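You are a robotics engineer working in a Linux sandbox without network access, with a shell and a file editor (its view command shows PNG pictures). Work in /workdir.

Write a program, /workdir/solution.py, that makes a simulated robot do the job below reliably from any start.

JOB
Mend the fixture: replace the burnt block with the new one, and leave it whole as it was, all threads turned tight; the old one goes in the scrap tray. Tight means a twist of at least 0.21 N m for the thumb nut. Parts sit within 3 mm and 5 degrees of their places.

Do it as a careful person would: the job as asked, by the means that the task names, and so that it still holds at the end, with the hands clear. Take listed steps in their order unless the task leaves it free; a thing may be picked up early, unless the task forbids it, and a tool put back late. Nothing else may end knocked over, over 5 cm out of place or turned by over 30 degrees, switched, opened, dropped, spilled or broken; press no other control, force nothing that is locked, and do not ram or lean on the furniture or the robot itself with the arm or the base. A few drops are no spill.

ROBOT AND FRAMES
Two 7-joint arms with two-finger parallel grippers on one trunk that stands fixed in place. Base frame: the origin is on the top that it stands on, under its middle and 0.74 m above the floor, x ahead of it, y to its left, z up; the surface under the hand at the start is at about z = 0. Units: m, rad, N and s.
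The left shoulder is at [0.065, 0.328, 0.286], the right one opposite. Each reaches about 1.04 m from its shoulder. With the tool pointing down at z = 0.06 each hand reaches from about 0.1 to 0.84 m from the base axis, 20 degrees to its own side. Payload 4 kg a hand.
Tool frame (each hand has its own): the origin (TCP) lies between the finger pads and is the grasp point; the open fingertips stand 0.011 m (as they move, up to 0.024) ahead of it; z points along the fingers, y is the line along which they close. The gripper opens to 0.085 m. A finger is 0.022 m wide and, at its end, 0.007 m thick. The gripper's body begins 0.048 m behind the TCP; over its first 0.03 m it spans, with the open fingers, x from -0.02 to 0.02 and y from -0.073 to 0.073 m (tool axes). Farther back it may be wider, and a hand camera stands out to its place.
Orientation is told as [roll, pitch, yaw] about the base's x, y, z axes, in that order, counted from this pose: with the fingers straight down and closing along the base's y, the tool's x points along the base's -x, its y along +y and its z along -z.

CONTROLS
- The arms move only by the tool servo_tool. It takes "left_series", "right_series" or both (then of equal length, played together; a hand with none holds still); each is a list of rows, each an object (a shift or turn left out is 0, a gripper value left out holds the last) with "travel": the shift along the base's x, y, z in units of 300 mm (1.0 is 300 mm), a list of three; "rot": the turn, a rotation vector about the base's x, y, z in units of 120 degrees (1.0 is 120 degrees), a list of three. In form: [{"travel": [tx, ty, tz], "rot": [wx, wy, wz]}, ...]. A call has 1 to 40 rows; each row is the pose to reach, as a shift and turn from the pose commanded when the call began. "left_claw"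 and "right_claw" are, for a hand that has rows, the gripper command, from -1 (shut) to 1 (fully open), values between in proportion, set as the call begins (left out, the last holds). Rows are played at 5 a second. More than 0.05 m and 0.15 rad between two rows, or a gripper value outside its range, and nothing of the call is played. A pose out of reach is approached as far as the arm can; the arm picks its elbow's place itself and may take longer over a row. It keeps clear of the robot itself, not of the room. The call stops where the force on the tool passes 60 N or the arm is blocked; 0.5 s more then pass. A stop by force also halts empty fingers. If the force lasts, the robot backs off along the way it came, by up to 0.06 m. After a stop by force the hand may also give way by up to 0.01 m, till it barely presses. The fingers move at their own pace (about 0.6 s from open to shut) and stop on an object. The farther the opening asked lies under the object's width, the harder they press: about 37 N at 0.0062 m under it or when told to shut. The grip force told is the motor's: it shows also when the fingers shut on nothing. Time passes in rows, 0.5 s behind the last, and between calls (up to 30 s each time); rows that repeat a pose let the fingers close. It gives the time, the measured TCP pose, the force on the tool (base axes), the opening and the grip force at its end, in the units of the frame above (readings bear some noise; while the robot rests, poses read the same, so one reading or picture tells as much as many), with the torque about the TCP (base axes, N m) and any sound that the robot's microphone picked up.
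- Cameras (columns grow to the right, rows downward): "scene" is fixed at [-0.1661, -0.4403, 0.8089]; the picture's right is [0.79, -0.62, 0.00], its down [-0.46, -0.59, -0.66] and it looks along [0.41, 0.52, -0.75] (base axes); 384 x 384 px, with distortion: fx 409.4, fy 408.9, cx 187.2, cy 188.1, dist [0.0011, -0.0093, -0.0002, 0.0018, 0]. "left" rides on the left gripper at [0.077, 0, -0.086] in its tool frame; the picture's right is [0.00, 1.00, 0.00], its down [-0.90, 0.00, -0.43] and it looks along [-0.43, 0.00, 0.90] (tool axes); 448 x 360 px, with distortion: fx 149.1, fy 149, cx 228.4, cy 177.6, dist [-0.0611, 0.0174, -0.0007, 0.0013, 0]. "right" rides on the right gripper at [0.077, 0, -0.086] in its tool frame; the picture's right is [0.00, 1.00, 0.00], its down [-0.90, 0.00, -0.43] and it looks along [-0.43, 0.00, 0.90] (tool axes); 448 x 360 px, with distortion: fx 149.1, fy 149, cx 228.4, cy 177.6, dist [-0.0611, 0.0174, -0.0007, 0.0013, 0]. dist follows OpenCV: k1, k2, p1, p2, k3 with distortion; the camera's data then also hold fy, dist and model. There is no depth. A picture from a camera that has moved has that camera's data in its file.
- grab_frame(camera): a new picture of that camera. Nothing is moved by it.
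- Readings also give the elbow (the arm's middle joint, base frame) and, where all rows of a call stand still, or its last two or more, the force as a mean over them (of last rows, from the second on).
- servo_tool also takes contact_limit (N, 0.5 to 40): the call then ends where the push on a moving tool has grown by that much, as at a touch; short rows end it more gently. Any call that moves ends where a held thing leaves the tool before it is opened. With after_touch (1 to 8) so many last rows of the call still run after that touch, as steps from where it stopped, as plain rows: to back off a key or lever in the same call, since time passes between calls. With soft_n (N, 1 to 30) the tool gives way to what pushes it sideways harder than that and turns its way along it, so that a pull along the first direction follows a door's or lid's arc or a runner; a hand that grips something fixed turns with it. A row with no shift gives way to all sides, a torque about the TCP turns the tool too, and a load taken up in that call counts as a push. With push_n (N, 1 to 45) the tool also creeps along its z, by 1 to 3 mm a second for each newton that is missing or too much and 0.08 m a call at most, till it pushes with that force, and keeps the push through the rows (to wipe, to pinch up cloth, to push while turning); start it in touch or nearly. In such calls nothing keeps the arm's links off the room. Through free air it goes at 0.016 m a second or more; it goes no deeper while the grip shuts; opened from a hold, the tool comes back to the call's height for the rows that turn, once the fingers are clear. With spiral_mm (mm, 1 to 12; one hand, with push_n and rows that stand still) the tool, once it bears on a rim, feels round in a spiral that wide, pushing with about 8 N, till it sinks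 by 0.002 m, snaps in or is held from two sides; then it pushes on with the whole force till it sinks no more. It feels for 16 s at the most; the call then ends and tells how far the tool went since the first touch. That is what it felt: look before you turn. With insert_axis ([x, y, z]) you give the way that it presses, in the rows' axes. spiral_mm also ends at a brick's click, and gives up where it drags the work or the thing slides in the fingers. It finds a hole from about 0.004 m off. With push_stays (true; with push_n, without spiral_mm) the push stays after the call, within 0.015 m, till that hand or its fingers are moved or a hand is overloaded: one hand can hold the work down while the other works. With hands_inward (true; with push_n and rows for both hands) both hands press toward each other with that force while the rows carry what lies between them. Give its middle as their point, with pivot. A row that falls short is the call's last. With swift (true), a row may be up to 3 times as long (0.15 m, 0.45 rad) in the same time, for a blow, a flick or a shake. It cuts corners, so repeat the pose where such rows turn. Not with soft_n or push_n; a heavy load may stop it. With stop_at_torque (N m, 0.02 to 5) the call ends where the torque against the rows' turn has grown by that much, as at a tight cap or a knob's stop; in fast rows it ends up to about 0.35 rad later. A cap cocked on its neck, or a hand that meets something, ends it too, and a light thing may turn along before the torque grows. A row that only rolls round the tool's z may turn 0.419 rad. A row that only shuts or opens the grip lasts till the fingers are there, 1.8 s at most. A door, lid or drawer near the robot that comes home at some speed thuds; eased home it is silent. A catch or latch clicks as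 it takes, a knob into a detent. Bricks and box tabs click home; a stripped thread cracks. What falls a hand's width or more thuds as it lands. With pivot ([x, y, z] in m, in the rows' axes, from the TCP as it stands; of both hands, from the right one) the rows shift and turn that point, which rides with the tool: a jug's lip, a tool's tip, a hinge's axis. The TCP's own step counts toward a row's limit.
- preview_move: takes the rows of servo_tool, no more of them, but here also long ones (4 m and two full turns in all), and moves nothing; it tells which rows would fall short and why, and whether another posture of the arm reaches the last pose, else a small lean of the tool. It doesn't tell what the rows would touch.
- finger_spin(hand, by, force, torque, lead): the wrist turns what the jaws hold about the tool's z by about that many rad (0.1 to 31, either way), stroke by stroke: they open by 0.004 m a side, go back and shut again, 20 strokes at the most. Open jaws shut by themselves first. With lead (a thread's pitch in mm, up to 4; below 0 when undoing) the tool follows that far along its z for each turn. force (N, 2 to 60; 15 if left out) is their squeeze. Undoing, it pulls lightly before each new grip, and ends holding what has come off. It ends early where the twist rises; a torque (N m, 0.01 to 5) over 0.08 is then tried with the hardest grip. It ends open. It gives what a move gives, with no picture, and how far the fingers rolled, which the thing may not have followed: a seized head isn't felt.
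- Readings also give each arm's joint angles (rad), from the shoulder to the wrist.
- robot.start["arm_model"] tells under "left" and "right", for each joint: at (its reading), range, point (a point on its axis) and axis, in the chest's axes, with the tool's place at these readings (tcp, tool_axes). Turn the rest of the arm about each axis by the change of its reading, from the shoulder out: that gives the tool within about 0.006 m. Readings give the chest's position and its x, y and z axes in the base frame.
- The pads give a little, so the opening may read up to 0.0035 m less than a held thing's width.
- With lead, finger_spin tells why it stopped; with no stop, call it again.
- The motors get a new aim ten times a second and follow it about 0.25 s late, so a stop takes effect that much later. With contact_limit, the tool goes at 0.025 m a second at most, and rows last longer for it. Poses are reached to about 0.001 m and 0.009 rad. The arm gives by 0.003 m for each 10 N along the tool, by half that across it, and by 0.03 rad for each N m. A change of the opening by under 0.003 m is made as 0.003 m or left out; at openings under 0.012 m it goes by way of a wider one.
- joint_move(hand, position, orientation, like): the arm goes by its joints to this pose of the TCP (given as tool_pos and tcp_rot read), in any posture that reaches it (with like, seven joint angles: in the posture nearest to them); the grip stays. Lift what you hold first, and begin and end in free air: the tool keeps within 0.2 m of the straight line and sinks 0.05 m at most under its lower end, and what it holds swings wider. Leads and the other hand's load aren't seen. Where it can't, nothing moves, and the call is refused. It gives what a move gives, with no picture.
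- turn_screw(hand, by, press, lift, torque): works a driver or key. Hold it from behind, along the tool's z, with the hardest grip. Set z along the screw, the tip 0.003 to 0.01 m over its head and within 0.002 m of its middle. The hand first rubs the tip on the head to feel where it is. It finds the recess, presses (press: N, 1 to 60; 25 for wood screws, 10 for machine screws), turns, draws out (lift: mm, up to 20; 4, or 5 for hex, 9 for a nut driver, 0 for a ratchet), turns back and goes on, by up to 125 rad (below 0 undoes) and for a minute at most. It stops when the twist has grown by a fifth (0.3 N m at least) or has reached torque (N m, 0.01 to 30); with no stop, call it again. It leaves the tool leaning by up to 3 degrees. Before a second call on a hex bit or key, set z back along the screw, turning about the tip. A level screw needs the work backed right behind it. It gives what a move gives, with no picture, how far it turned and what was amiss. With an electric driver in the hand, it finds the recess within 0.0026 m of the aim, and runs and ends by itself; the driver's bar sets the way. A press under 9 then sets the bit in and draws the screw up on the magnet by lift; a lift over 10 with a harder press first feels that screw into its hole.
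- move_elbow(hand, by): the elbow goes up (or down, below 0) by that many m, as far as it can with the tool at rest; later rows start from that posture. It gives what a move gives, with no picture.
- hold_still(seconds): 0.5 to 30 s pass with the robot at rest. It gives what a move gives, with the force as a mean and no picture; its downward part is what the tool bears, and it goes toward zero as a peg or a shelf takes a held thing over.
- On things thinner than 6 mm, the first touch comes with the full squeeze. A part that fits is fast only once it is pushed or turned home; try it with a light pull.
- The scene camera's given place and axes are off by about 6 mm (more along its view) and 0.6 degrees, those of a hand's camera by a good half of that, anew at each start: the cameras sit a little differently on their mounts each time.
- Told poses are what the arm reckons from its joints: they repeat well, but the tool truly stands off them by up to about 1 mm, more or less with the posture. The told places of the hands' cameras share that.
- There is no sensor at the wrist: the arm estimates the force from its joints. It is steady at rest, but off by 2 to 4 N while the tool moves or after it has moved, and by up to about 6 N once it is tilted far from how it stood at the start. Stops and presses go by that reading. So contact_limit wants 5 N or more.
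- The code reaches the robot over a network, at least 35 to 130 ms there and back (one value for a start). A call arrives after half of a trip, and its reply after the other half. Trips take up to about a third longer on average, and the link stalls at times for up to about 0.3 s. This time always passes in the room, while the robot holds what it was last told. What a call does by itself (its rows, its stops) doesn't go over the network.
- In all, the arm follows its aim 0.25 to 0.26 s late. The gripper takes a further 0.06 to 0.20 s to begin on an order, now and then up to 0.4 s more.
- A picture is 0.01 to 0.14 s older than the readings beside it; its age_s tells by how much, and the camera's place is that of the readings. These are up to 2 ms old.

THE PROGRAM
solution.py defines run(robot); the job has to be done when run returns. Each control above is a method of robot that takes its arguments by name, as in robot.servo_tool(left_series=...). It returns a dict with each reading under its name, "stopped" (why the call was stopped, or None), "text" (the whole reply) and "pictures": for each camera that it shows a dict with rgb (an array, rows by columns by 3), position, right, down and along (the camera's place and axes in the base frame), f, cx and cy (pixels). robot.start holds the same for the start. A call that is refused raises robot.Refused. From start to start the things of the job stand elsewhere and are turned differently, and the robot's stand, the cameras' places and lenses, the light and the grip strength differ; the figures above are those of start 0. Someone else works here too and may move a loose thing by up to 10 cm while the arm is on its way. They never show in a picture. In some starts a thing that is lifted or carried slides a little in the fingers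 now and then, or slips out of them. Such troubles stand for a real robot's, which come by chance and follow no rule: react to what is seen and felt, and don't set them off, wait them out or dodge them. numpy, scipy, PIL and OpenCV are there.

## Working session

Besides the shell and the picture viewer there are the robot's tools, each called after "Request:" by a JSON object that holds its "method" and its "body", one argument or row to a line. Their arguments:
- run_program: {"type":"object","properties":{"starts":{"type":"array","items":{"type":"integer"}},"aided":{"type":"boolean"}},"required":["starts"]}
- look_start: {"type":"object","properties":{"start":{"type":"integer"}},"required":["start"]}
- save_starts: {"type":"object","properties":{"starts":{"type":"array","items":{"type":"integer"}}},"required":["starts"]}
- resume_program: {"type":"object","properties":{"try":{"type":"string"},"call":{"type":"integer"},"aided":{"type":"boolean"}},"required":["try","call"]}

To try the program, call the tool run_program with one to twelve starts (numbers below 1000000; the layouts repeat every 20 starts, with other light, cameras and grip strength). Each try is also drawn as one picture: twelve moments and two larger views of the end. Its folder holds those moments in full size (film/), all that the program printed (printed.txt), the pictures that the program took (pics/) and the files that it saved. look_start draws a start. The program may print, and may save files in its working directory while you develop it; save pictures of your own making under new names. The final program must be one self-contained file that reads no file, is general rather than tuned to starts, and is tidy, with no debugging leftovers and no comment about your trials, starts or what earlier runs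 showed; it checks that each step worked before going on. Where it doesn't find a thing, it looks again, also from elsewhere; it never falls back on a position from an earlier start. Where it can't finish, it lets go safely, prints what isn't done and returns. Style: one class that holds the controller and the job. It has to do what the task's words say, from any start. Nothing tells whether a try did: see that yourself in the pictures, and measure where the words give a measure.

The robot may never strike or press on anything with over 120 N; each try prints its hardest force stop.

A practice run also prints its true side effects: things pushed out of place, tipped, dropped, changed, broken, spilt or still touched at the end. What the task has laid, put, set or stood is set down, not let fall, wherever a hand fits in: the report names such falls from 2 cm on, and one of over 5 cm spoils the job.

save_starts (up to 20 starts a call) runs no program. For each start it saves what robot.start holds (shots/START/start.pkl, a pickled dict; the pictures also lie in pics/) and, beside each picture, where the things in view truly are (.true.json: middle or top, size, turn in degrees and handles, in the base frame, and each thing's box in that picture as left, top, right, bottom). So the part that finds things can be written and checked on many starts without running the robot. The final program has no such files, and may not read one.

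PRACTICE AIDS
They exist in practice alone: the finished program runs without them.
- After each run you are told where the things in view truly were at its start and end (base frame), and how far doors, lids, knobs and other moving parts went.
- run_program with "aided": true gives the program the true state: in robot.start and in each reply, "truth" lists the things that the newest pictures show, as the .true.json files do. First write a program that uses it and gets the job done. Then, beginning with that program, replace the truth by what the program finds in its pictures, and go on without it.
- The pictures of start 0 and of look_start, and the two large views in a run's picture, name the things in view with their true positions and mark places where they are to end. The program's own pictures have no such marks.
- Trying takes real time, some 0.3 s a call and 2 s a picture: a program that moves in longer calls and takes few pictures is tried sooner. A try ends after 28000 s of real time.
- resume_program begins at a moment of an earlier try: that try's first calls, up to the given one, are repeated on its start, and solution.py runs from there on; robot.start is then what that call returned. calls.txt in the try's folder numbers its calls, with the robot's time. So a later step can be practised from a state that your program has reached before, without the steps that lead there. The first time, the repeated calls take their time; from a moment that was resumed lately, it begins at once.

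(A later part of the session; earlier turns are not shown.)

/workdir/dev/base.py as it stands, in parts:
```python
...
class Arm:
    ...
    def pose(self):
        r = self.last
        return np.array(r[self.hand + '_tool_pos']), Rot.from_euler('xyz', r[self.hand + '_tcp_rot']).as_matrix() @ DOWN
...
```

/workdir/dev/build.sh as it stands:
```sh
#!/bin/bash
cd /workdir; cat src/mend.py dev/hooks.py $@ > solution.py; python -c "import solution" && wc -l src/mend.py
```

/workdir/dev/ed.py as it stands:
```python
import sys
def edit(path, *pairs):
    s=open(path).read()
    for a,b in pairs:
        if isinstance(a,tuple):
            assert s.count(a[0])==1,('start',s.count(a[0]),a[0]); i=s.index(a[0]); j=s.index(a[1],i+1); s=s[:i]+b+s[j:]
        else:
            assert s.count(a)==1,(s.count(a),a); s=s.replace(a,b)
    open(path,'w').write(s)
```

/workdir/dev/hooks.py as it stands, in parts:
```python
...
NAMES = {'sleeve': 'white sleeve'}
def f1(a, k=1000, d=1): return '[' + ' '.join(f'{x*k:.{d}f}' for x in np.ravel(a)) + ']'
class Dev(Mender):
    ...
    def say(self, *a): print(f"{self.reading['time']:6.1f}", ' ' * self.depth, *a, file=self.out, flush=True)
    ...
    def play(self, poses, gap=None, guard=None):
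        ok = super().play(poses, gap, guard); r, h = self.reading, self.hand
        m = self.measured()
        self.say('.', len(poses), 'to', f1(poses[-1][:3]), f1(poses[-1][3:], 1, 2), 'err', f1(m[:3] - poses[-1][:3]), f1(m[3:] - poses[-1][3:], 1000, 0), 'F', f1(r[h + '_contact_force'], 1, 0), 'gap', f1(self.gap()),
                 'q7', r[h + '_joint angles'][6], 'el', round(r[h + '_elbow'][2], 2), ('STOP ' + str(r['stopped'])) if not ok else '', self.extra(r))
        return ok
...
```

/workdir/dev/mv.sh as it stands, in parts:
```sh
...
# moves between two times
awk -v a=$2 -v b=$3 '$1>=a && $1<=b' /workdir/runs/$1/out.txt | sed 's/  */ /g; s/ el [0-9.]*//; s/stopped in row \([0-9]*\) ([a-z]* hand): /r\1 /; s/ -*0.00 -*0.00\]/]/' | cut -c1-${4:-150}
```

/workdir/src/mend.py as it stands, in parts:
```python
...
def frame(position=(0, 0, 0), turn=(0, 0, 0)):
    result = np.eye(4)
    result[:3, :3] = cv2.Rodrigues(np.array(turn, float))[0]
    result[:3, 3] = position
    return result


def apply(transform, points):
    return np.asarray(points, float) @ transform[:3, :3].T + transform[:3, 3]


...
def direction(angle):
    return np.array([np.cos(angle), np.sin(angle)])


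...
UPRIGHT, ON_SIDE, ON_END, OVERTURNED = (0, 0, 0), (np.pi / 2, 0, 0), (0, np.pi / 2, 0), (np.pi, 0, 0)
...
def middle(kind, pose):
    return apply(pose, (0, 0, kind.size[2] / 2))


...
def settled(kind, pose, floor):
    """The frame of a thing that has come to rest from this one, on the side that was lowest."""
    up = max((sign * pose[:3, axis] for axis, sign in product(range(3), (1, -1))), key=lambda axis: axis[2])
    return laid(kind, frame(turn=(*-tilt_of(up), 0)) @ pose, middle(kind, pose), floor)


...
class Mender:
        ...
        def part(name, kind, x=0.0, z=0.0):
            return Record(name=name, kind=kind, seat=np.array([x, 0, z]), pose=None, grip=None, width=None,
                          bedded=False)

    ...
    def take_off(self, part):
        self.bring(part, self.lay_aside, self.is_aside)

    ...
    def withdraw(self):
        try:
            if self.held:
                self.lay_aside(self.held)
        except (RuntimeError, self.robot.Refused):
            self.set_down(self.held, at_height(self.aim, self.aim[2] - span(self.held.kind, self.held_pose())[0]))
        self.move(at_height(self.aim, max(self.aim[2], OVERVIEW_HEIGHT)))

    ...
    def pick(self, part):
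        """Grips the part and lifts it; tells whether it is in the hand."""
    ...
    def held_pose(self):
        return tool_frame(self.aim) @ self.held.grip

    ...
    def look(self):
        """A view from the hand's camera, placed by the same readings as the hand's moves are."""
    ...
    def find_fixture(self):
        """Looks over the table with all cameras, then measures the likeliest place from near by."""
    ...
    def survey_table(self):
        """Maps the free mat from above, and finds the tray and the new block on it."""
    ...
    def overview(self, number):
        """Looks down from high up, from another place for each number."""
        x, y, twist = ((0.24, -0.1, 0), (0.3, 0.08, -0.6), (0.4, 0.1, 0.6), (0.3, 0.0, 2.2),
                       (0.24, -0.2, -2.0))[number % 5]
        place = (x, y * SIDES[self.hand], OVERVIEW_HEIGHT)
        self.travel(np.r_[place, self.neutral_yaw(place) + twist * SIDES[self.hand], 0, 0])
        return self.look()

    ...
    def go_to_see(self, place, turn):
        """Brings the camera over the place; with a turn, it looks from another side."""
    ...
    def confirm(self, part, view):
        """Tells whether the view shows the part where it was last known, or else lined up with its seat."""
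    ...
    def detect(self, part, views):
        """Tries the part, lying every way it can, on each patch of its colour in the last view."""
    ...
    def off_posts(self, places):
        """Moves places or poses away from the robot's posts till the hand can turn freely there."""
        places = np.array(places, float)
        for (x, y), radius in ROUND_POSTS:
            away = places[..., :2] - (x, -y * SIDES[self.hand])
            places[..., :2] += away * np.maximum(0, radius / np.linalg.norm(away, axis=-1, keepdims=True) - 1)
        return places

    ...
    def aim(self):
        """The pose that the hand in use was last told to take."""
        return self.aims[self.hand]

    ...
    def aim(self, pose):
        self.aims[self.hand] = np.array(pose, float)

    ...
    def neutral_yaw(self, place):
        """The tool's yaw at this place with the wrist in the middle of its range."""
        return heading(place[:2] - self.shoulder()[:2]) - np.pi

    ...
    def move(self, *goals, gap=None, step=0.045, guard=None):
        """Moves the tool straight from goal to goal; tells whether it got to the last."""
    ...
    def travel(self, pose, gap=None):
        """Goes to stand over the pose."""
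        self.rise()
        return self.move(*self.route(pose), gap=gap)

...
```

View /tmp/m.png

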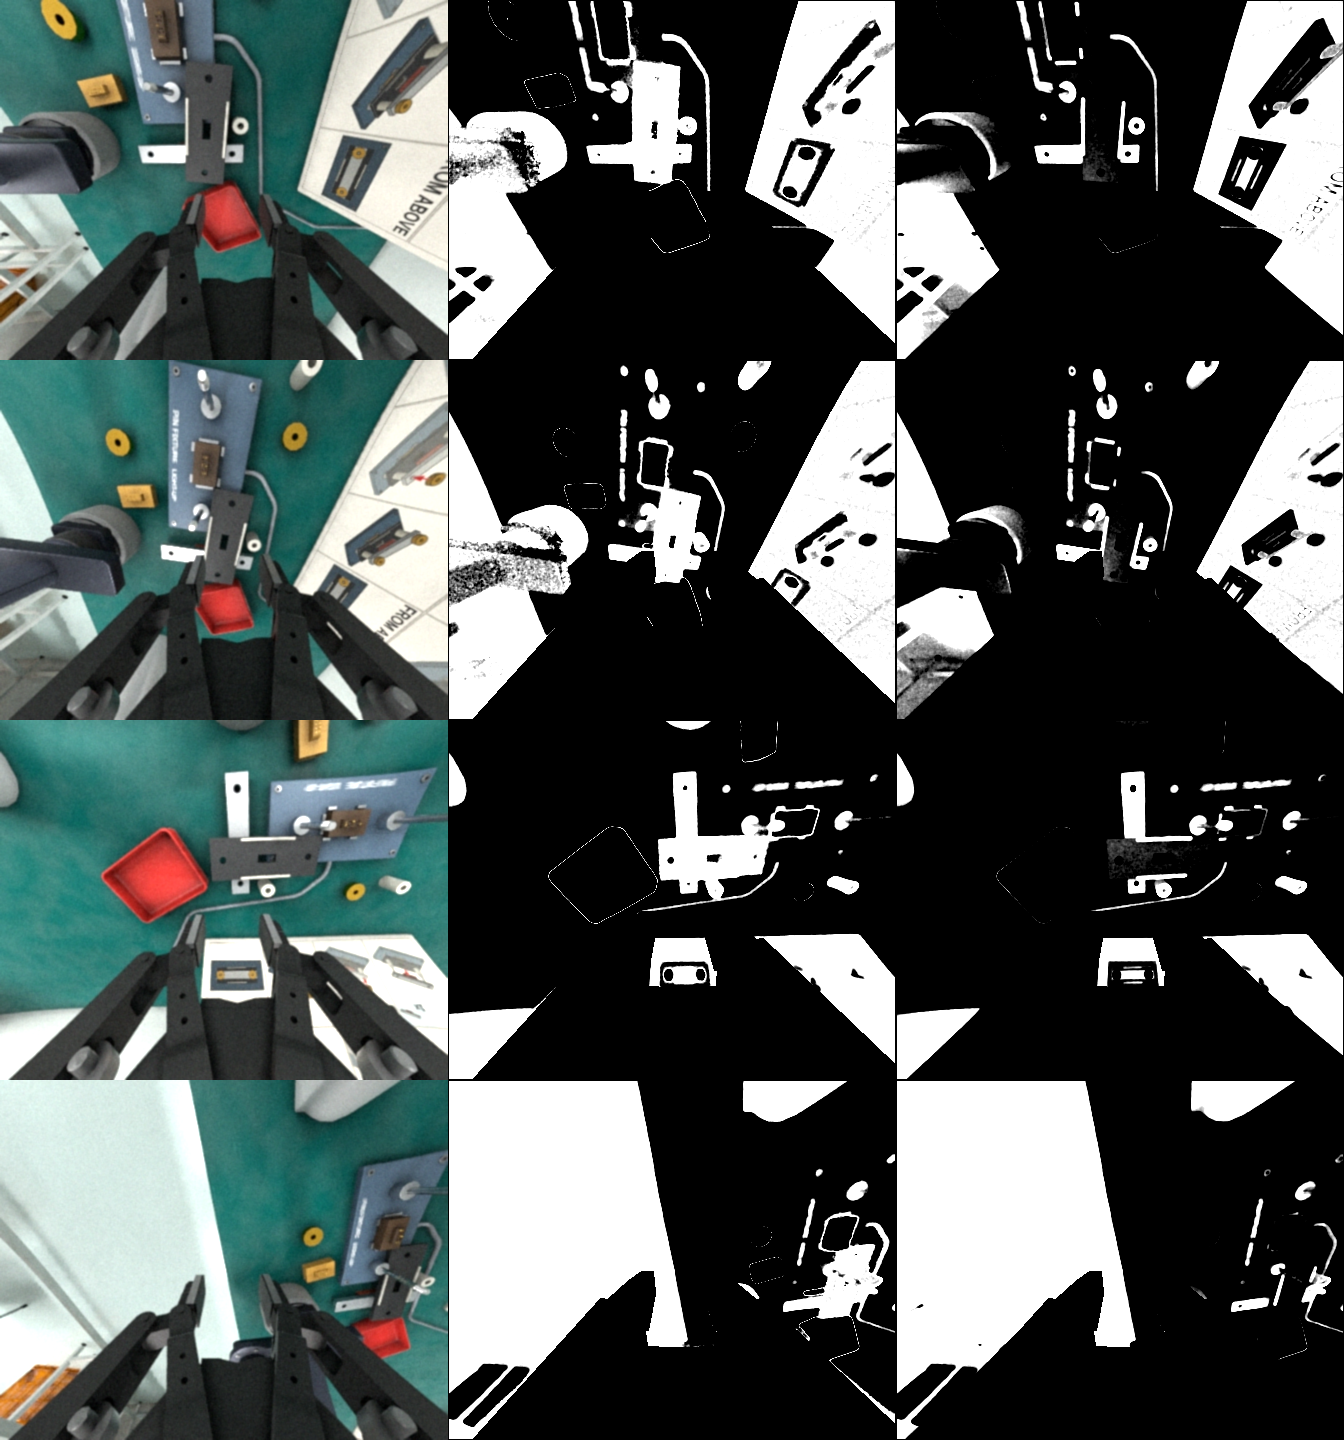

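```bash
cd /workdir; awk '$1>=427 && $1<=500' runs/023_start19/out.txt | grep " \. " | sed 's/  */ /g; s/ err .* gap / gap /' | cut -c1-130; awk '$1>=640 && $1<=668' runs/023_start19/out.txt | grep " \. " | sed 's/  */ /g; s/ err .* gap / gap /' | cut -c1-230; python - <<'E'
import pickle
s=pickle.load(open('/workdir/shots/0/start.pkl','rb'))
for j in s['arm_model']['right']['joints'] if 'joints' in s['arm_model']['right'] else [s['arm_model']['right']]: print(j)
E
```

```text
 427.4 . 17 to [125.8 227.5 145.0] [-3.82 0.00 0.00] gap [62.0] q7 -2.246 el 0.59 
 435.0 . 33 to [127.6 251.4 145.0] [-1.47 1.01 0.10] gap [44.0] q7 -0.087 el 0.61 
 436.1 . 3 to [127.6 251.4 61.5] [-1.47 1.01 0.10] gap [44.0] q7 0.005 el 0.54 
 437.2 . 2 to [126.3 251.1 61.5] [-1.47 1.01 0.10] gap [44.0] q7 0.005 el 0.54 
 439.3 . 7 to [126.3 251.1 26.5] [-1.47 1.01 0.10] gap [44.0] q7 0.038 el 0.5 
 441.0 . 1 to [126.3 251.1 26.5] [-1.47 1.01 0.10] gap [30.0] q7 0.038 el 0.5 
 446.5 . 13 to [126.3 251.1 145.0] [-1.47 1.01 0.10] gap [30.0] q7 -0.077 el 0.61 
 449.8 . 13 to [430.0 -93.4 145.0] [-1.57 1.02 0.00] gap [30.0] q7 -0.314 el 0.6 
 451.0 . 3 to [430.0 -93.4 76.2] [-1.57 1.02 0.00] gap [30.0] q7 -0.129 el 0.54 
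 453.4 . 8 to [430.0 -93.4 36.2] [-1.57 1.02 0.00] gap [30.0] q7 -0.045 el 0.51 
 455.3 . 6 to [430.0 -93.4 23.2] [-1.57 1.02 0.00] gap [30.0] q7 -0.026 el 0.5 STOP stopped in row 6 (right hand): the force on th
 456.2 . 2 to [430.2 -93.2 23.7] [-1.57 1.02 0.00] gap [30.0] q7 -0.026 el 0.49 
 457.5 . 1 to [430.2 -93.2 25.5] [-1.57 1.02 0.00] gap [44.0] q7 -0.024 el 0.49 
 459.1 . 5 to [430.2 -93.2 145.0] [-1.57 1.02 0.00] gap [44.0] q7 -0.314 el 0.6 
 463.1 . 17 to [430.0 -80.0 145.0] [-2.33 0.00 0.00] gap [44.0] q7 -2.424 el 0.63 
 464.9 . 5 to [432.0 -78.8 145.0] [-1.56 0.00 0.00] gap [44.0] q7 -1.78 el 0.64 
 466.0 . 3 to [432.0 -78.8 63.1] [-1.56 0.00 0.00] gap [44.0] q7 -1.676 el 0.6 
 467.1 . 2 to [431.5 -78.7 63.1] [-1.56 0.00 0.00] gap [44.0] q7 -1.676 el 0.6 
 469.2 . 7 to [431.5 -78.7 28.1] [-1.56 0.00 0.00] gap [44.0] q7 -1.627 el 0.59 
 470.9 . 1 to [431.5 -78.7 28.1] [-1.56 0.00 0.00] gap [30.0] q7 -1.627 el 0.59 
 476.4 . 13 to [431.5 -78.7 145.0] [-1.56 0.00 0.00] gap [30.0] q7 -1.766 el 0.64 
 478.9 . 9 to [205.5 130.2 145.0] [-1.57 0.00 0.00] gap [30.0] q7 -2.449 el 0.62 
 480.1 . 3 to [205.5 130.2 66.9] [-1.57 0.00 0.00] gap [30.0] q7 -2.374 el 0.59 
 481.5 . 4 to [205.5 130.2 52.9] [-1.57 0.00 0.00] gap [30.0] q7 -2.36 el 0.58 
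 482.5 . 2 to [205.5 130.2 52.9] [-1.57 0.00 0.00] gap [30.0] q7 -2.375 el 0.58 
 484.1 . 5 to [205.5 130.2 41.9] [-1.57 0.00 0.00] gap [30.0] q7 -2.363 el 0.58 
 485.1 . 2 to [205.5 130.2 37.9] [-1.57 0.00 0.00] gap [30.0] q7 -2.361 el 0.58 STOP stopped in row 2 (right hand): the force on t
 486.1 . 2 to [205.6 131.0 37.3] [-1.57 -0.00 -0.00] gap [30.0] q7 -2.358 el 0.58 
 487.3 . 1 to [205.6 131.0 39.1] [-1.57 -0.00 -0.00] gap [44.0] q7 -2.358 el 0.58 
 488.9 . 5 to [205.6 131.0 145.0] [-1.57 -0.00 -0.00] gap [44.0] q7 -2.447 el 0.62 
 492.3 . 13 to [339.9 -239.8 145.0] [-2.54 0.00 0.00] gap [44.0] q7 -2.335 el 0.68 
 494.0 . 5 to [340.7 -240.1 145.0] [-2.35 0.00 -0.00] gap [70.0] q7 -2.185 el 0.68 
 495.3 . 4 to [340.7 -240.1 50.8] [-2.35 0.00 -0.00] gap [70.0] q7 -1.824 el 0.64 
 496.4 . 2 to [340.5 -239.9 50.8] [-2.35 0.00 -0.00] gap [70.0] q7 -1.822 el 0.64 
 498.4 . 6 to [340.5 -239.9 20.8] [-2.35 0.00 -0.00] gap [70.0] q7 -1.677 el 0.63 
 499.5 . 1 to [340.5 -239.9 20.8] [-2.35 0.00 -0.00] gap [56.0] q7 -1.679 el 0.63 
 640.5 . 5 to [205.6 70.6 110.9] [-1.61 -0.00 -0.00] gap [29.6] q7 -2.255 el 0.62 
 641.5 . 2 to [205.6 70.6 106.9] [-1.61 -0.00 -0.00] gap [29.6] q7 -2.251 el 0.62 STOP stopped in row 2 (right hand): the force on the tool changed by as much as was asked; the commanded pose now lies on the row's line, as far alo
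 642.5 . 2 to [206.0 71.3 106.5] [-1.62 -0.00 0.00] gap [29.6] q7 -2.251 el 0.62 
 643.7 . 1 to [206.0 71.3 108.4] [-1.62 -0.00 0.00] gap [44.0] q7 -2.25 el 0.62 
 644.9 . 3 to [206.0 71.3 145.0] [-1.62 -0.00 0.00] gap [44.0] q7 -2.302 el 0.63 
 649.0 . 17 to [205.6 70.3 145.0] [0.45 0.00 0.00] gap [44.0] q7 -0.504 el 0.66 
 651.2 . 7 to [205.6 70.3 109.0] [0.45 0.00 0.00] gap [44.0] q7 -0.468 el 0.64 
 652.5 . 1 to [205.6 70.3 109.0] [0.45 0.00 0.00] gap [28.0] q7 -0.468 el 0.64 
 656.1 . 13 to [205.6 70.3 107.1] [-4.27 0.00 0.00] gap [27.6] q7 -3.068 el 0.58 STOP None ["right hand out of reach, approached as far as the arm can: row 8 (row 8: the arm would meet the robot's body; short by 0.0 m and 0.052 ra
 657.1 . 1 to [206.0 70.6 108.5] [-2.64 0.00 0.00] gap [42.0] q7 -3.06 el 0.58 
 660.4 . 9 to [205.6 70.3 108.1] [0.45 0.00 0.00] gap [42.0] q7 -0.553 el 0.65 
 661.6 . 1 to [205.6 70.3 108.1] [0.45 0.00 0.00] gap [27.6] q7 -0.55 el 0.65 
 665.0 . 13 to [205.6 70.3 106.1] [-4.27 0.00 0.00] gap [27.6] q7 -3.061 el 0.58 STOP None ["right hand out of reach, approached as far as the arm can: row 8 (row 8: the arm would meet the robot's body; short by 0.0 m and 0.052 ra
 666.0 . 1 to [206.5 71.0 106.7] [-2.64 0.00 -0.00] gap [42.0] q7 -3.06 el 0.58 
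{'at': [0.05184, 0.39305, -0.63547, 1.52629, 0.23841, 1.30184, 2.42723], 'range': [[-3.05433, 3.05433], [-2.19911, 2.19911], [-3.05433, 3.05433], [0.03491, 2.53073], [-3.05433, 3.05433], [-2.04204, 2.04204], [-3.05433, 3.05433]], 'point': [[0.06, -0.33, -0.1283], [0.0603, -0.3354, 0.0], [0.1411, -0.3376, 0.1944], [0.2178, -0.3284, 0.3902], [0.3658, -0.1919, 0.336], [0.4428, -0.1248, 0.3077], [0.4425, -0.1249, 0.1403]], 'axis': [[0.0, 0.0, 1.0], [-0.0519, 0.9987, 0.0], [-0.3825, -0.0199, -0.9237], [-0.5893, 0.7753, 0.2273], [-0.728, -0.6315, 0.2669], [-0.6554, 0.7553, -0.0002], [0.0008, 0.001, 1.0]], 'slides': [False, False, False, False, False, False, False], 'tcp': [0.4424, -0.125, -0.0018], 'tool_axes': [[-1.0, -0.0002, 0.0008], [-0.0002, 1.0, -0.001], [-0.0008, -0.001, -1.0]]}
```

```bash
cd /workdir; cp src/mend.py src/mend_023.py; cat > /tmp/e.py <<'E'
import sys; sys.path.insert(0,'/workdir/dev')
from ed import edit
edit('dev/hooks.py',("'q7', r[h + '_joint angles'][6], 'el'","'q', f1(r[h + '_joint angles'], 1, 1), 'el'"))
E
python /tmp/e.py; cat > dev/x_drop.py <<'E'

# ---- experiment: let parts go in mid-air and photograph where they land
class Drop(Dev):
    def run(self):
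        self.rng = np.random.default_rng(int(self.reading['right_tool_pos'][0] * 1e5) + int(self.robot.start['pictures']['scene']['f'] * 100))
        self.find_fixture(); self.survey_table()
        parts = [*self.stack, self.new, self.tray]
        early = self.rng.random() < 0.5
        self.say('MODE early', early)
        order = self.stack[:0:-1]
        if not early:
            for p in order: self.take_off(p)
            order = [self.burnt, self.new, *order]; order = [order[i] for i in self.rng.permutation(len(order))]
        else: order = order + [self.burnt, self.new]
        for p in order:
            try:
                for _ in range(3):
                    self.find(p)
                    if self.pick(p): break
                else: continue
                self.drop(p, [q is p for q in parts].index(True), early)
            except RuntimeError as e: self.say('SKIP', p.name, e)
        self.withdraw()
    def find(self, part):
        if self.go_to_see(middle(part.kind, part.pose), 0) and not self.confirm(part, v := self.look()) and not self.detect(part, [v]): raise RuntimeError('lost')
    def drop(self, p, index, early):
        d = direction(self.rng.uniform(-np.pi, np.pi))
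        goal = self.aim.copy(); goal[:2] = (self.aim[:2] if early else apply(self.fixture, (self.rng.uniform(-0.07, 0.07), 0, 0))[:2]) + d * self.rng.uniform(0.01, 0.11 if early else 0.08)
        goal = self.off_posts(goal); goal[3] += self.rng.uniform(-0.5, 0.5)
        goal[3] = self.neutral_yaw(goal) + np.clip(goal[3] - self.neutral_yaw(goal), -2, 2)
        self.travel(goal)
        self.move(self.off_posts(goal + np.r_[d * self.rng.uniform(0, 0.05), 0, 0, 0, 0]), gap=p.width + 0.014, step=0.02)
        p.pose = settled(p.kind, self.held_pose(), 0); self.held = None
        self.robot.hold_still(seconds=2)
        self.doing = ('drop', index); self.look()
        others = [middle(q.kind, q.pose) for q in (*self.stack, self.new) if q is not p and q.name == p.name and q.pose is not None]
        for n in range(3):
            ts = [t for t in self.truth if t['name'] == NAMES.get(p.name, p.name) and 'centre' in t and all(np.linalg.norm(o - t['centre']) > 0.012 for o in others)]
            if ts: break
            self.overview(n)
        else:
            self.say('DROPPED out of sight', p.name); p.pose = None; return
        t = min(ts, key=lambda t: np.linalg.norm(p.pose[:2, 3] - t['centre'][:2]))
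        self.say('DROPPED', p.name, 'from', f1(p.pose[:2, 3]), t)
        for turn in (0, 1.6, -3.2):
            if self.go_to_see(np.array(t['centre']), turn): self.doing = ('case', index, t['centre']); self.look()
        self.doing = None
        rest = UPRIGHT if t['tilt'] < 45 else p.kind.rests[min(1, len(p.kind.rests) - 1)]
        turned = frame(turn=(0, 0, np.radians(t['yaw']))) @ frame(turn=rest)
        p.pose = frame(np.array(t['centre']) - middle(p.kind, turned)) @ turned
Dev = Drop
E
dev/build.sh dev/x_drop.py
```

```text
1214 src/mend.py
```

Request:
{"method": "run_program", "body": {
  "starts": [0,2,4,6,8,10,13,14,15,16,17,18],
  "aided": true
}}

```text
start 0: the program ran to its end; ended at 608 s after 375 calls; force stops 0; side effects: none; picture: runs/024_start0/film.png
truly, at the start (base frame, m): new block middle [0.192, -0.017, 0.013], turned 38.0 degrees; nest plate middle [0.205, 0.13, 0.033], turned -90.0 degrees; bridge bar middle [0.205, 0.13, 0.065], turned -90.0 degrees; white sleeve middle [0.205, 0.19, 0.051], turned -90.0 degrees; white sleeve middle [0.205, 0.07, 0.051], turned -90.0 degrees; thumb nut middle [0.205, 0.19, 0.083], turned -90.0 degrees; thumb nut middle [0.205, 0.07, 0.083], turned -90.0 degrees; burnt block middle [0.205, 0.13, 0.025], turned -90.0 degrees; scrap tray top [0.145, -0.2, 0.004], turned -93.0 degrees; fixture leaflet middle [0.5, 0.174, 0.133], turned -84.0 degrees; scrap tray middle [0.145, -0.2, 0.014], turned -93.0 degrees
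truly, at the end (base frame, m): new block middle [0.115, 0.136, 0.013], turned -159.0 degrees; nest plate middle [0.127, 0.086, 0.02], turned -163.0 degrees; bridge bar middle [0.292, 0.177, 0.011], turned 0.0 degrees; white sleeve middle [0.027, 0.067, 0.009], turned 138.0 degrees; white sleeve middle [0.157, -0.041, 0.009], turned 87.0 degrees; thumb nut middle [0.055, 0.134, 0.008], turned 34.0 degrees; thumb nut middle [0.203, 0.168, 0.031], turned -154.0 degrees; burnt block middle [0.205, 0.13, 0.025], turned -90.0 degrees; scrap tray top [0.145, -0.2, 0.004], turned -93.0 degrees; fixture leaflet middle [0.5, 0.174, 0.133], turned -84.0 degrees

start 2: the program ran to its end; ended at 404 s after 225 calls; force stops 0; side effects: none; picture: runs/024_start2/film.png
truly, at the start (base frame, m): new block middle [0.071, 0.093, 0.013], turned 64.0 degrees; nest plate middle [0.205, 0.13, 0.033], turned -90.0 degrees; bridge bar middle [0.205, 0.13, 0.065], turned -90.0 degrees; white sleeve middle [0.205, 0.19, 0.051], turned -90.0 degrees; white sleeve middle [0.205, 0.07, 0.051], turned -90.0 degrees; thumb nut middle [0.205, 0.19, 0.083], turned -90.0 degrees; thumb nut middle [0.205, 0.07, 0.083], turned -90.0 degrees; scrap tray top [0.137, -0.08, 0.004], turned -98.0 degrees; fixture leaflet middle [0.471, 0.171, 0.133], turned -78.0 degrees; scrap tray middle [0.137, -0.08, 0.014], turned -98.0 degrees
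truly, at the end (base frame, m): new block middle [0.068, 0.091, 0.013], turned 65.0 degrees; nest plate middle [0.26, 0.195, 0.026], turned -96.0 degrees; bridge bar middle [0.12, 0.056, 0.013], turned -65.0 degrees; white sleeve middle [0.301, 0.228, 0.015], turned -81.0 degrees; white sleeve middle [0.234, 0.153, 0.032], turned -92.0 degrees; thumb nut middle [0.133, 0.179, 0.008], turned -29.0 degrees; thumb nut middle [0.092, 0.037, 0.008], turned 36.0 degrees; burnt block middle [0.205, 0.13, 0.025], turned -89.0 degrees; scrap tray top [0.137, -0.081, 0.004], turned -98.0 degrees; scrap tray middle [0.137, -0.081, 0.014], turned -98.0 degrees

start 4: the program ran to its end; ended at 452 s after 247 calls; force stops 0; side effects: burnt block was dropped, not set down; picture: runs/024_start4/film.png
truly, at the start (base frame, m): new block middle [0.213, -0.049, 0.013], turned 167.0 degrees; nest plate middle [0.205, 0.13, 0.033], turned -90.0 degrees; bridge bar middle [0.205, 0.13, 0.065], turned -90.0 degrees; white sleeve middle [0.205, 0.19, 0.051], turned -90.0 degrees; white sleeve middle [0.205, 0.07, 0.051], turned -90.0 degrees; thumb nut middle [0.205, 0.19, 0.083], turned -90.0 degrees; thumb nut middle [0.205, 0.07, 0.083], turned -90.0 degrees; burnt block middle [0.205, 0.13, 0.025], turned -90.0 degrees; scrap tray top [0.145, -0.2, 0.004], turned -93.0 degrees; fixture leaflet middle [0.503, 0.203, 0.133], turned -93.0 degrees; scrap tray middle [0.145, -0.2, 0.014], turned -93.0 degrees
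truly, at the end (base frame, m): new block middle [0.213, -0.049, 0.013], turned 167.0 degrees; nest plate middle [0.216, 0.046, 0.065], turned -68.0 degrees; bridge bar middle [0.3, 0.002, 0.017], turned -117.0 degrees; white sleeve middle [0.241, -0.011, 0.009], turned -158.0 degrees; white sleeve middle [0.307, 0.156, 0.009], turned -96.0 degrees; thumb nut middle [0.361, 0.146, 0.008], turned 28.0 degrees; thumb nut middle [0.271, 0.077, 0.013], turned 98.0 degrees; burnt block middle [0.306, 0.207, 0.015], turned -16.0 degrees; scrap tray top [0.145, -0.2, 0.004], turned -93.0 degrees; scrap tray middle [0.145, -0.2, 0.014], turned -93.0 degrees; fixture leaflet middle [0.503, 0.203, 0.133], turned -93.0 degrees

start 6: the program ran to its end; ended at 637 s after 385 calls; force stops 0; side effects: none; picture: runs/024_start6/film.png
truly, at the start (base frame, m): new block middle [0.073, 0.092, 0.013], turned -102.0 degrees; nest plate middle [0.205, 0.13, 0.033], turned -90.0 degrees; bridge bar middle [0.205, 0.13, 0.065], turned -90.0 degrees; white sleeve middle [0.205, 0.19, 0.051], turned -90.0 degrees; white sleeve middle [0.205, 0.07, 0.051], turned -90.0 degrees; thumb nut middle [0.205, 0.19, 0.083], turned -90.0 degrees; thumb nut middle [0.205, 0.07, 0.083], turned -90.0 degrees; scrap tray top [0.145, -0.2, 0.004], turned -93.0 degrees; fixture leaflet middle [0.463, 0.147, 0.133], turned -84.0 degrees
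truly, at the end (base frame, m): new block middle [0.292, 0.056, 0.015], turned 44.0 degrees; nest plate middle [0.349, 0.027, 0.008], turned -83.0 degrees; bridge bar middle [0.138, 0.169, 0.026], turned -59.0 degrees; white sleeve middle [0.087, 0.139, 0.009], turned -63.0 degrees; white sleeve middle [0.06, 0.16, 0.015], turned -135.0 degrees; thumb nut middle [0.158, 0.091, 0.02], turned 46.0 degrees; thumb nut middle [0.326, 0.178, 0.008], turned 81.0 degrees; burnt block middle [0.105, 0.171, 0.015], turned 110.0 degrees; scrap tray top [0.145, -0.2, 0.004], turned -93.0 degrees; fixture leaflet middle [0.463, 0.147, 0.133], turned -84.0 degrees

start 8: the program ran to its end; ended at 433 s after 246 calls; force stops 0; side effects: none; picture: runs/024_start8/film.png
truly, at the start (base frame, m): new block middle [0.245, -0.015, 0.013], turned 31.0 degrees; nest plate middle [0.205, 0.13, 0.033], turned -90.0 degrees; bridge bar middle [0.205, 0.13, 0.065], turned -90.0 degrees; white sleeve middle [0.205, 0.19, 0.051], turned -90.0 degrees; white sleeve middle [0.205, 0.07, 0.051], turned -90.0 degrees; thumb nut middle [0.205, 0.19, 0.083], turned -90.0 degrees; thumb nut middle [0.205, 0.07, 0.083], turned -90.0 degrees; scrap tray top [0.145, -0.2, 0.004], turned -93.0 degrees; fixture leaflet middle [0.497, 0.179, 0.133], turned -82.0 degrees; scrap tray middle [0.145, -0.2, 0.014], turned -93.0 degrees
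truly, at the end (base frame, m): new block middle [0.14, -0.039, 0.013], turned 34.0 degrees; nest plate middle [0.204, 0.197, 0.033], turned -95.0 degrees; bridge bar middle [0.1, 0.133, 0.011], turned -87.0 degrees; white sleeve middle [0.23, 0.326, 0.009], turned -91.0 degrees; white sleeve middle [0.212, 0.29, 0.009], turned -102.0 degrees; thumb nut middle [0.065, 0.081, 0.008], turned 93.0 degrees; thumb nut middle [0.192, -0.002, 0.008], turned 161.0 degrees; burnt block middle [0.205, 0.13, 0.025], turned -90.0 degrees; scrap tray top [0.145, -0.2, 0.004], turned -93.0 degrees; scrap tray middle [0.145, -0.2, 0.014], turned -93.0 degrees

start 10: the program ran to its end; ended at 421 s after 242 calls; force stops 0; side effects: none; picture: runs/024_start10/film.png
truly, at the start (base frame, m): new block middle [0.08, 0.118, 0.013], turned 18.0 degrees; nest plate middle [0.205, 0.23, 0.033], turned -90.0 degrees; bridge bar middle [0.205, 0.23, 0.065], turned -90.0 degrees; white sleeve middle [0.205, 0.29, 0.051], turned -90.0 degrees; white sleeve middle [0.205, 0.17, 0.051], turned -90.0 degrees; thumb nut middle [0.205, 0.29, 0.083], turned -90.0 degrees; thumb nut middle [0.205, 0.17, 0.083], turned -90.0 degrees; burnt block middle [0.205, 0.23, 0.025], turned -90.0 degrees; scrap tray top [0.232, -0.053, 0.004], turned 173.0 degrees; fixture leaflet middle [0.489, 0.291, 0.133], turned -91.0 degrees; scrap tray middle [0.232, -0.053, 0.014], turned 173.0 degrees
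truly, at the end (base frame, m): new block middle [0.08, 0.118, 0.013], turned 18.0 degrees; nest plate middle [0.233, 0.247, 0.042], turned -102.0 degrees; bridge bar middle [0.28, 0.194, 0.014], turned -75.0 degrees; white sleeve middle [0.104, 0.258, 0.009], turned -43.0 degrees; white sleeve middle [0.205, 0.091, 0.009], turned -7.0 degrees; thumb nut middle [0.255, 0.276, 0.021], turned 122.0 degrees; thumb nut middle [0.123, 0.119, 0.008], turned -141.0 degrees; burnt block middle [0.205, 0.23, 0.025], turned -90.0 degrees; scrap tray top [0.232, -0.053, 0.004], turned 173.0 degrees; fixture leaflet middle [0.489, 0.291, 0.133], turned -91.0 degrees; scrap tray middle [0.232, -0.053, 0.014], turned 173.0 degrees
, gap, guard) for piece in pieces)
               ~~~~~~~~~^^^^^^^^^^^^^^^^^^^^^^^^^^^^^^^^^
  File "solution.py", line 1240, in play
    ok = super().play(poses, gap, guard); r, h = self.reading, self.hand
  File "solution.py", line 1159, in play
    self.reading = self.robot.servo_tool(**order)
                   ~~~~~~~~~~~~~~~~~~~~~^^^^^^^^^
           ~~~~~~~~~~~~^^
Refused: row 1 steps farther than a row can; nothing moved

start 13: the program ran to its end; ended at 721 s after 440 calls; force stops 0; side effects: burnt block was dropped, not set down; picture: runs/024_start13/film.png
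truly, at the start (base frame, m): new block middle [0.201, 0.025, 0.013], turned 158.0 degrees; nest plate middle [0.155, 0.18, 0.033], turned -90.0 degrees; bridge bar middle [0.155, 0.18, 0.065], turned -90.0 degrees; white sleeve middle [0.155, 0.24, 0.051], turned -90.0 degrees; white sleeve middle [0.155, 0.12, 0.051], turned -90.0 degrees; thumb nut middle [0.155, 0.24, 0.083], turned -90.0 degrees; thumb nut middle [0.155, 0.12, 0.083], turned -90.0 degrees; scrap tray top [0.095, -0.15, 0.004], turned -93.0 degrees; fixture leaflet middle [0.438, 0.185, 0.133], turned -86.0 degrees
truly, at the end (base frame, m): new block middle [0.18, -0.003, 0.015], turned -128.0 degrees; nest plate middle [0.261, 0.297, 0.018], turned -54.0 degrees; bridge bar middle [0.258, 0.222, 0.013], turned -71.0 degrees; white sleeve middle [0.239, 0.111, 0.009], turned -41.0 degrees; white sleeve middle [0.046, 0.163, 0.009], turned -96.0 degrees; thumb nut middle [0.225, 0.198, 0.008], turned -121.0 degrees; thumb nut middle [0.127, -0.021, 0.014], turned 72.0 degrees; burnt block middle [0.201, 0.211, 0.026], turned -97.0 degrees; scrap tray top [0.095, -0.15, 0.004], turned -93.0 degrees; scrap tray middle [0.095, -0.15, 0.014], turned -93.0 degrees; fixture leaflet middle [0.438, 0.185, 0.133], turned -86.0 degrees

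start 14: the program ran to its end; ended at 447 s after 251 calls; force stops 0; side effects: burnt block was dropped, not set down; picture: runs/024_start14/film.png
truly, at the start (base frame, m): new block middle [0.175, -0.083, 0.013], turned -111.0 degrees; nest plate middle [0.205, 0.13, 0.033], turned -90.0 degrees; bridge bar middle [0.205, 0.13, 0.065], turned -90.0 degrees; white sleeve middle [0.205, 0.19, 0.051], turned -90.0 degrees; white sleeve middle [0.205, 0.07, 0.051], turned -90.0 degrees; thumb nut middle [0.205, 0.19, 0.083], turned -90.0 degrees; thumb nut middle [0.205, 0.07, 0.083], turned -90.0 degrees; scrap tray top [0.145, -0.2, 0.004], turned -93.0 degrees; fixture leaflet middle [0.444, 0.226, 0.133], turned -88.0 degrees
truly, at the end (base frame, m): new block middle [0.077, -0.064, 0.013], turned -133.0 degrees; nest plate middle [0.285, 0.218, 0.021], turned -94.0 degrees; bridge bar middle [0.077, 0.057, 0.011], turned -100.0 degrees; white sleeve middle [0.23, 0.009, 0.009], turned -158.0 degrees; thumb nut middle [0.343, 0.154, 0.011], turned -52.0 degrees; thumb nut middle [0.199, -0.042, 0.008], turned -114.0 degrees; burnt block middle [0.112, 0.004, 0.013], turned 157.0 degrees; scrap tray top [0.145, -0.2, 0.004], turned -93.0 degrees; scrap tray middle [0.145, -0.2, 0.014], turned -93.0 degrees

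start 15: the program ran to its end; ended at 331 s after 174 calls; force stops 0; side effects: none; picture: runs/024_start15/film.png
truly, at the start (base frame, m): new block middle [0.305, 0.113, 0.013], turned 67.0 degrees; nest plate middle [0.205, 0.08, 0.033], turned -90.0 degrees; bridge bar middle [0.205, 0.08, 0.065], turned -90.0 degrees; white sleeve middle [0.205, 0.14, 0.051], turned -90.0 degrees; white sleeve middle [0.205, 0.02, 0.051], turned -90.0 degrees; thumb nut middle [0.205, 0.14, 0.083], turned -90.0 degrees; thumb nut middle [0.205, 0.02, 0.083], turned -90.0 degrees; burnt block middle [0.205, 0.08, 0.025], turned -90.0 degrees; scrap tray top [0.243, -0.159, 0.004], turned -26.0 degrees; fixture leaflet middle [0.474, 0.168, 0.133], turned -82.0 degrees; scrap tray middle [0.243, -0.159, 0.014], turned -26.0 degrees
truly, at the end (base frame, m): new block middle [0.305, 0.113, 0.013], turned 67.0 degrees; nest plate middle [0.205, 0.08, 0.033], turned -90.0 degrees; bridge bar middle [0.098, 0.144, 0.012], turned -84.0 degrees; white sleeve middle [0.194, 0.116, 0.051], turned -102.0 degrees; white sleeve middle [0.205, 0.02, 0.051], turned -90.0 degrees; thumb nut middle [0.239, 0.238, 0.008], turned 66.0 degrees; thumb nut middle [0.102, 0.086, 0.008], turned 175.0 degrees; burnt block middle [0.205, 0.08, 0.025], turned -90.0 degrees; scrap tray top [0.243, -0.159, 0.004], turned -26.0 degrees; fixture leaflet middle [0.474, 0.168, 0.133], turned -82.0 degrees; scrap tray middle [0.243, -0.159, 0.014], turned -26.0 degrees
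, gap, guard) for piece in pieces)
               ~~~~~~~~~^^^^^^^^^^^^^^^^^^^^^^^^^^^^^^^^^
  File "solution.py", line 1240, in play
    ok = super().play(poses, gap, guard); r, h = self.reading, self.hand
  File "solution.py", line 1159, in play
    self.reading = self.robot.servo_tool(**order)
                   ~~~~~~~~~~~~~~~~~~~~~^^^^^^^^^
           ~~~~~~~~~~~~^^
Refused: row 1 steps farther than a row can; nothing moved

start 16: the program ran to its end; ended at 587 s after 348 calls; force stops 0; side effects: burnt block was dropped, not set down; picture: runs/024_start16/film.png
truly, at the start (base frame, m): new block middle [0.268, -0.123, 0.013], turned -134.0 degrees; nest plate middle [0.205, 0.13, 0.033], turned -90.0 degrees; bridge bar middle [0.205, 0.13, 0.065], turned -90.0 degrees; white sleeve middle [0.205, 0.19, 0.051], turned -90.0 degrees; white sleeve middle [0.205, 0.07, 0.051], turned -90.0 degrees; thumb nut middle [0.205, 0.19, 0.083], turned -90.0 degrees; thumb nut middle [0.205, 0.07, 0.083], turned -90.0 degrees; burnt block middle [0.205, 0.13, 0.025], turned -90.0 degrees; scrap tray top [0.145, -0.2, 0.004], turned -93.0 degrees; fixture leaflet middle [0.47, 0.225, 0.133], turned -78.0 degrees; scrap tray middle [0.145, -0.2, 0.014], turned -93.0 degrees
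truly, at the end (base frame, m): new block middle [0.134, 0.066, 0.025], turned -43.0 degrees; nest plate middle [0.17, -0.002, 0.02], turned -29.0 degrees; bridge bar middle [0.231, -0.05, 0.011], turned -135.0 degrees; white sleeve middle [0.366, 0.108, 0.009], turned 48.0 degrees; white sleeve middle [0.17, 0.127, 0.027], turned -122.0 degrees; thumb nut middle [0.275, 0.101, 0.014], turned -62.0 degrees; thumb nut middle [0.16, -0.031, 0.008], turned 93.0 degrees; burnt block middle [0.189, 0.006, 0.038], turned -81.0 degrees; scrap tray top [0.145, -0.2, 0.004], turned -93.0 degrees; scrap tray middle [0.145, -0.2, 0.014], turned -93.0 degrees; fixture leaflet middle [0.47, 0.225, 0.133], turned -78.0 degrees

start 17: the program ran to its end; ended at 473 s after 269 calls; force stops 0; side effects: none; picture: runs/024_start17/film.png
truly, at the start (base frame, m): new block middle [0.282, -0.093, 0.013], turned 81.0 degrees; nest plate middle [0.195, -0.23, 0.033], turned 90.0 degrees; bridge bar middle [0.195, -0.23, 0.065], turned 90.0 degrees; white sleeve middle [0.195, -0.29, 0.051], turned 90.0 degrees; white sleeve middle [0.195, -0.17, 0.051], turned 90.0 degrees; thumb nut middle [0.195, -0.29, 0.083], turned 90.0 degrees; thumb nut middle [0.195, -0.17, 0.083], turned 90.0 degrees; scrap tray top [0.255, 0.1, 0.004], turned 87.0 degrees; scrap tray middle [0.255, 0.1, 0.014], turned 87.0 degrees
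truly, at the end (base frame, m): new block middle [0.282, -0.093, 0.013], turned 81.0 degrees; nest plate middle [0.361, -0.04, 0.005], turned 90.0 degrees; bridge bar middle [0.169, -0.04, 0.011], turned 135.0 degrees; white sleeve middle [0.115, -0.131, 0.015], turned 104.0 degrees; white sleeve middle [0.14, -0.089, 0.015], turned 90.0 degrees; thumb nut middle [0.189, -0.189, 0.026], turned -7.0 degrees; thumb nut middle [0.299, -0.221, 0.008], turned -53.0 degrees; burnt block middle [0.195, -0.23, 0.025], turned 90.0 degrees; scrap tray top [0.255, 0.1, 0.004], turned 87.0 degrees; fixture leaflet middle [-0.102, -0.286, 0.133], turned 92.0 degrees; scrap tray middle [0.255, 0.1, 0.014], turned 87.0 degrees
, gap, guard) for piece in pieces)
               ~~~~~~~~~^^^^^^^^^^^^^^^^^^^^^^^^^^^^^^^^^
  File "solution.py", line 1240, in play
    ok = super().play(poses, gap, guard); r, h = self.reading, self.hand
  File "solution.py", line 1159, in play
    self.reading = self.robot.servo_tool(**order)
                   ~~~~~~~~~~~~~~~~~~~~~^^^^^^^^^
           ~~~~~~~~~~~~^^
Refused: row 1 steps farther than a row can; nothing moved

start 18: the program ran to its end; ended at 472 s after 274 calls; force stops 0; side effects: none; picture: runs/024_start18/film.png
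truly, at the start (base frame, m): new block middle [0.239, 0.074, 0.013], turned -136.0 degrees; nest plate middle [0.205, 0.23, 0.033], turned -90.0 degrees; bridge bar middle [0.205, 0.23, 0.065], turned -90.0 degrees; white sleeve middle [0.205, 0.29, 0.051], turned -90.0 degrees; white sleeve middle [0.205, 0.17, 0.051], turned -90.0 degrees; thumb nut middle [0.205, 0.29, 0.083], turned -90.0 degrees; thumb nut middle [0.205, 0.17, 0.083], turned -90.0 degrees; scrap tray top [0.145, -0.1, 0.004], turned -93.0 degrees; fixture leaflet middle [0.441, 0.221, 0.133], turned -86.0 degrees; scrap tray middle [0.145, -0.1, 0.014], turned -93.0 degrees
truly, at the end (base frame, m): new block middle [0.25, -0.007, 0.013], turned -123.0 degrees; nest plate middle [0.273, 0.248, 0.026], turned -108.0 degrees; bridge bar middle [0.296, 0.272, 0.011], turned -94.0 degrees; white sleeve middle [0.121, 0.179, 0.03], turned -100.0 degrees; white sleeve middle [0.189, 0.14, 0.027], turned -95.0 degrees; thumb nut middle [0.326, 0.275, 0.008], turned -20.0 degrees; thumb nut middle [0.117, 0.177, 0.008], turned 2.0 degrees; burnt block middle [0.205, 0.23, 0.025], turned -90.0 degrees; scrap tray top [0.145, -0.1, 0.004], turned -93.0 degrees; scrap tray middle [0.145, -0.1, 0.014], turned -93.0 degrees; fixture leaflet middle [0.441, 0.221, 0.133], turned -86.0 degrees
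```

```bash
cd /workdir; grep -h "DROPPED\|SKIP" runs/024*/out.txt | python -c "
import sys,re
for l in sys.stdin:
    m=re.search(r'DROPPED (.*) from \[(.*?)\] (\{.*\})',l)
    if m:
        t=eval(m.group(3)); f=[float(x) for x in m.group(2).split()]; print(f\"{m.group(1).split()[-1]}:z{t['centre'][2]*1000:.0f},t{t['tilt']},d{((t['centre'][0]*1000-f[0])**2+(t['centre'][1]*1000-f[1])**2)**.5:.0f}\",end=' ')
    else: print('|'+' '.join(l.split()[1:])+'|',end=' ')
"; echo; for s in 10 15 17; do grep -B7 CRASH runs/024_start$s/out.txt | sed 's/  */ /g' | cut -c1-260; grep -A22 CRASH runs/024_start$s/out.txt | grep ", in " | awk '{print $NF}' | tr '\n' ' '; done
```

```text
sleeve:z9,t90,d97 plate:z20,t11,d22 sleeve:z9,t90,d126 |SKIP burnt block there is no room to grip the burnt block| nut:z8,t0,d95 bar:z22,t89,d88 block:z13,t0,d64 nut:z31,t156,d100 nut:z20,t0,d19 nut:z8,t180,d31 bar:z15,t10,d37 sleeve:z9,t90,d134 sleeve:z9,t90,d42 plate:z42,t1,d14 bar:z13,t90,d52 sleeve:z9,t90,d34 nut:z8,t0,d44 block:z26,t7,d54 block:z15,t90,d105 plate:z18,t29,d5 sleeve:z9,t90,d153 nut:z14,t90,d117 nut:z11,t37,d107 nut:z8,t180,d79 bar:z11,t180,d42 sleeve:z9,t90,d20 sleeve:z9,t90,d22 plate:z21,t16,d3 block:z13,t0,d184 |SKIP new block there is no room to grip the new block| nut:z8,t0,d45 nut:z8,t0,d12 bar:z12,t3,d14 sleeve:z51,t0,d11 sleeve:z9,t90,d109 plate:z20,t176,d47 |SKIP bridge bar there is no room to grip the bridge bar| block:z38,t4,d4 sleeve:z27,t0,d18 nut:z14,t90,d87 |SKIP thumb nut there is no room to grip the thumb nut| block:z25,t44,d64 sleeve:z15,t0,d6 nut:z26,t90,d12 nut:z8,t0,d58 nut:z8,t180,d52 bar:z11,t0,d54 sleeve:z30,t180,d40 sleeve:z27,t0,d24 plate:z26,t11,d4 |SKIP burnt block there is no room to grip the burnt block| block:z13,t0,d37 nut:z8,t180,d23 nut:z8,t180,d32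 bar:z13,t90,d60 sleeve:z15,t0,d17 sleeve:z45,t90,d27 plate:z26,t19,d14 |SKIP burnt block there is no room to grip the burnt block| |SKIP new block there is no room to grip the new block| nut:z8,t180,d83 nut:z13,t154,d53 bar:z17,t90,d101 sleeve:z51,t0,d2 sleeve:z9,t90,d58 plate:z65,t55,d20 block:z15,t90,d55 |SKIP new block there is no room to grip the new block| block:z15,t90,d35 nut:z20,t0,d82 block:z15,t90,d35 |SKIP sleeve there is no room to grip the sleeve| plate:z8,t6,d161 bar:z26,t147,d52 nut:z8,t180,d42 nut:z8,t180,d119 nut:z8,t0,d1 bar:z11,t180,d57 sleeve:z45,t90,d31 sleeve:z51,t0,d21 plate:z33,t9,d3 |SKIP burnt block there is no room to grip the burnt block| block:z13,t0,d2 
 410.9 . 1 to [204.3 229.8 49.0] [-1.57 0.00 0.00] err [-0.2 0.3 -0.4] [-4 2 -0] F [0 -1 2] gap [56.0] q [1.5 0.9 0.4 1.3 -0.3 0.9 0.5] el 0.54 
 415.4 . 11 to [204.3 229.8 145.0] [-1.57 0.00 0.00] err [0.4 -0.0 -0.1] [-4 4 -0] F [1 -1 -3] gap [56.0] q [1.5 0.8 0.4 1.3 -0.3 1.2 0.5] el 0.58 
 417.2 . 6 to [228.5 242.1 145.0] [-1.81 0.00 0.00] err [-0.3 0.1 0.1] [0 -0 -2] F [1 -0 -0] gap [56.0] q [1.5 0.8 0.5 1.2 -0.4 1.2 0.3] el 0.56 
 418.4 . 3 to [236.8 260.5 145.0] [-1.81 0.00 0.00] err [-0.3 -0.2 -0.8] [0 -2 0] F [-0 -0 0] gap [70.5] q [1.5 0.9 0.5 1.1 -0.4 1.3 0.3] el 0.55 
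 418.4 LOOK 41
 418.4 DROPPED nest plate from [236.8 260.3] {'name': 'nest plate', 'centre': [0.233, 0.247, 0.042], 'size': [0.152, 0.056, 0.01], 'yaw': -102.0, 'tilt': 1, 'foot_top_z': [0.036, 0.048]}
 418.4 LOOK 42
 418.4 CRASH Traceback (most recent call last):
run run drop go_to_see travel move <genexpr> play  321.9 . 1 to [204.8 140.2 65.8] [-2.22 0.00 -0.00] err [0.4 0.5 -0.5] [-3 -3 2] F [1 0 -0] gap [19.4] q [1.6 0.8 0.6 1.7 -0.5 0.8 0.1] el 0.59 
 325.8 . 9 to [204.8 140.2 145.0] [-2.22 0.00 -0.00] err [-0.5 0.2 -0.7] [-3 -2 1] F [0 -1 -2] gap [19.4] q [1.7 0.7 0.6 1.6 -0.4 1.0 0.0] el 0.62 
 327.4 . 5 to [196.4 123.1 145.0] [-2.28 0.00 -0.00] err [-0.1 -0.0 -0.8] [0 -2 2] F [1 1 -1] gap [19.4] q [1.7 0.6 0.6 1.7 -0.4 1.0 -0.0] el 0.63 
 328.4 . 2 to [188.7 107.3 145.0] [-2.28 0.00 0.00] err [-0.2 0.2 -0.6] [0 -1 3] F [0 -0 -0] gap [33.5] q [1.7 0.6 0.7 1.7 -0.4 1.0 -0.0] el 0.63 
 328.4 LOOK 31
 328.4 DROPPED sleeve from [188.3 106.9] {'name': 'white sleeve', 'centre': [0.194, 0.116, 0.051], 'size': [0.02, 0.02, 0.03], 'yaw': -102.0, 'tilt': 0, 'foot_top_z': [0.036, 0.066]}
 328.4 LOOK 32
 328.4 CRASH Traceback (most recent call last):
run run drop go_to_see travel move <genexpr> play  461.5 . 1 to [329.4 -159.6 25.5] [-5.46 -0.00 0.00] err [0.7 0.3 -0.0] [-2 -1 1] F [1 -1 -0] gap [29.2] q [0.6 1.2 -1.1 1.4 1.1 1.2 0.5] el 0.43 
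 467.1 . 13 to [329.4 -159.6 145.0] [-5.46 -0.00 0.00] err [0.1 -0.1 -0.1] [-2 -1 1] F [1 1 -2] gap [29.2] q [0.5 1.1 -1.2 1.3 1.0 1.4 0.6] el 0.49 
 468.9 . 5 to [191.4 -192.8 145.0] [-5.31 -0.00 0.00] err [-0.1 -0.2 -0.7] [2 1 2] F [-0 0 -1] gap [29.2] q [0.8 1.0 -1.2 1.4 1.0 1.4 0.2] el 0.51 
 470.0 . 2 to [196.6 -198.0 145.0] [-5.31 0.00 0.00] err [0.4 0.6 0.0] [2 1 2] F [-1 -1 -1] gap [43.9] q [0.8 1.0 -1.2 1.4 1.0 1.4 0.2] el 0.51 ['heard: thud']
 470.0 LOOK 41
 470.0 DROPPED thumb nut from [196.2 -198.6] {'name': 'thumb nut', 'centre': [0.189, -0.189, 0.026], 'size': [0.03, 0.03, 0.015], 'yaw': -7.0, 'tilt': 90, 'foot_top_z': [0.006, 0.045]}
 470.0 LOOK 42
 470.0 CRASH Traceback (most recent call last):
run run drop go_to_see travel move <genexpr> play 
```

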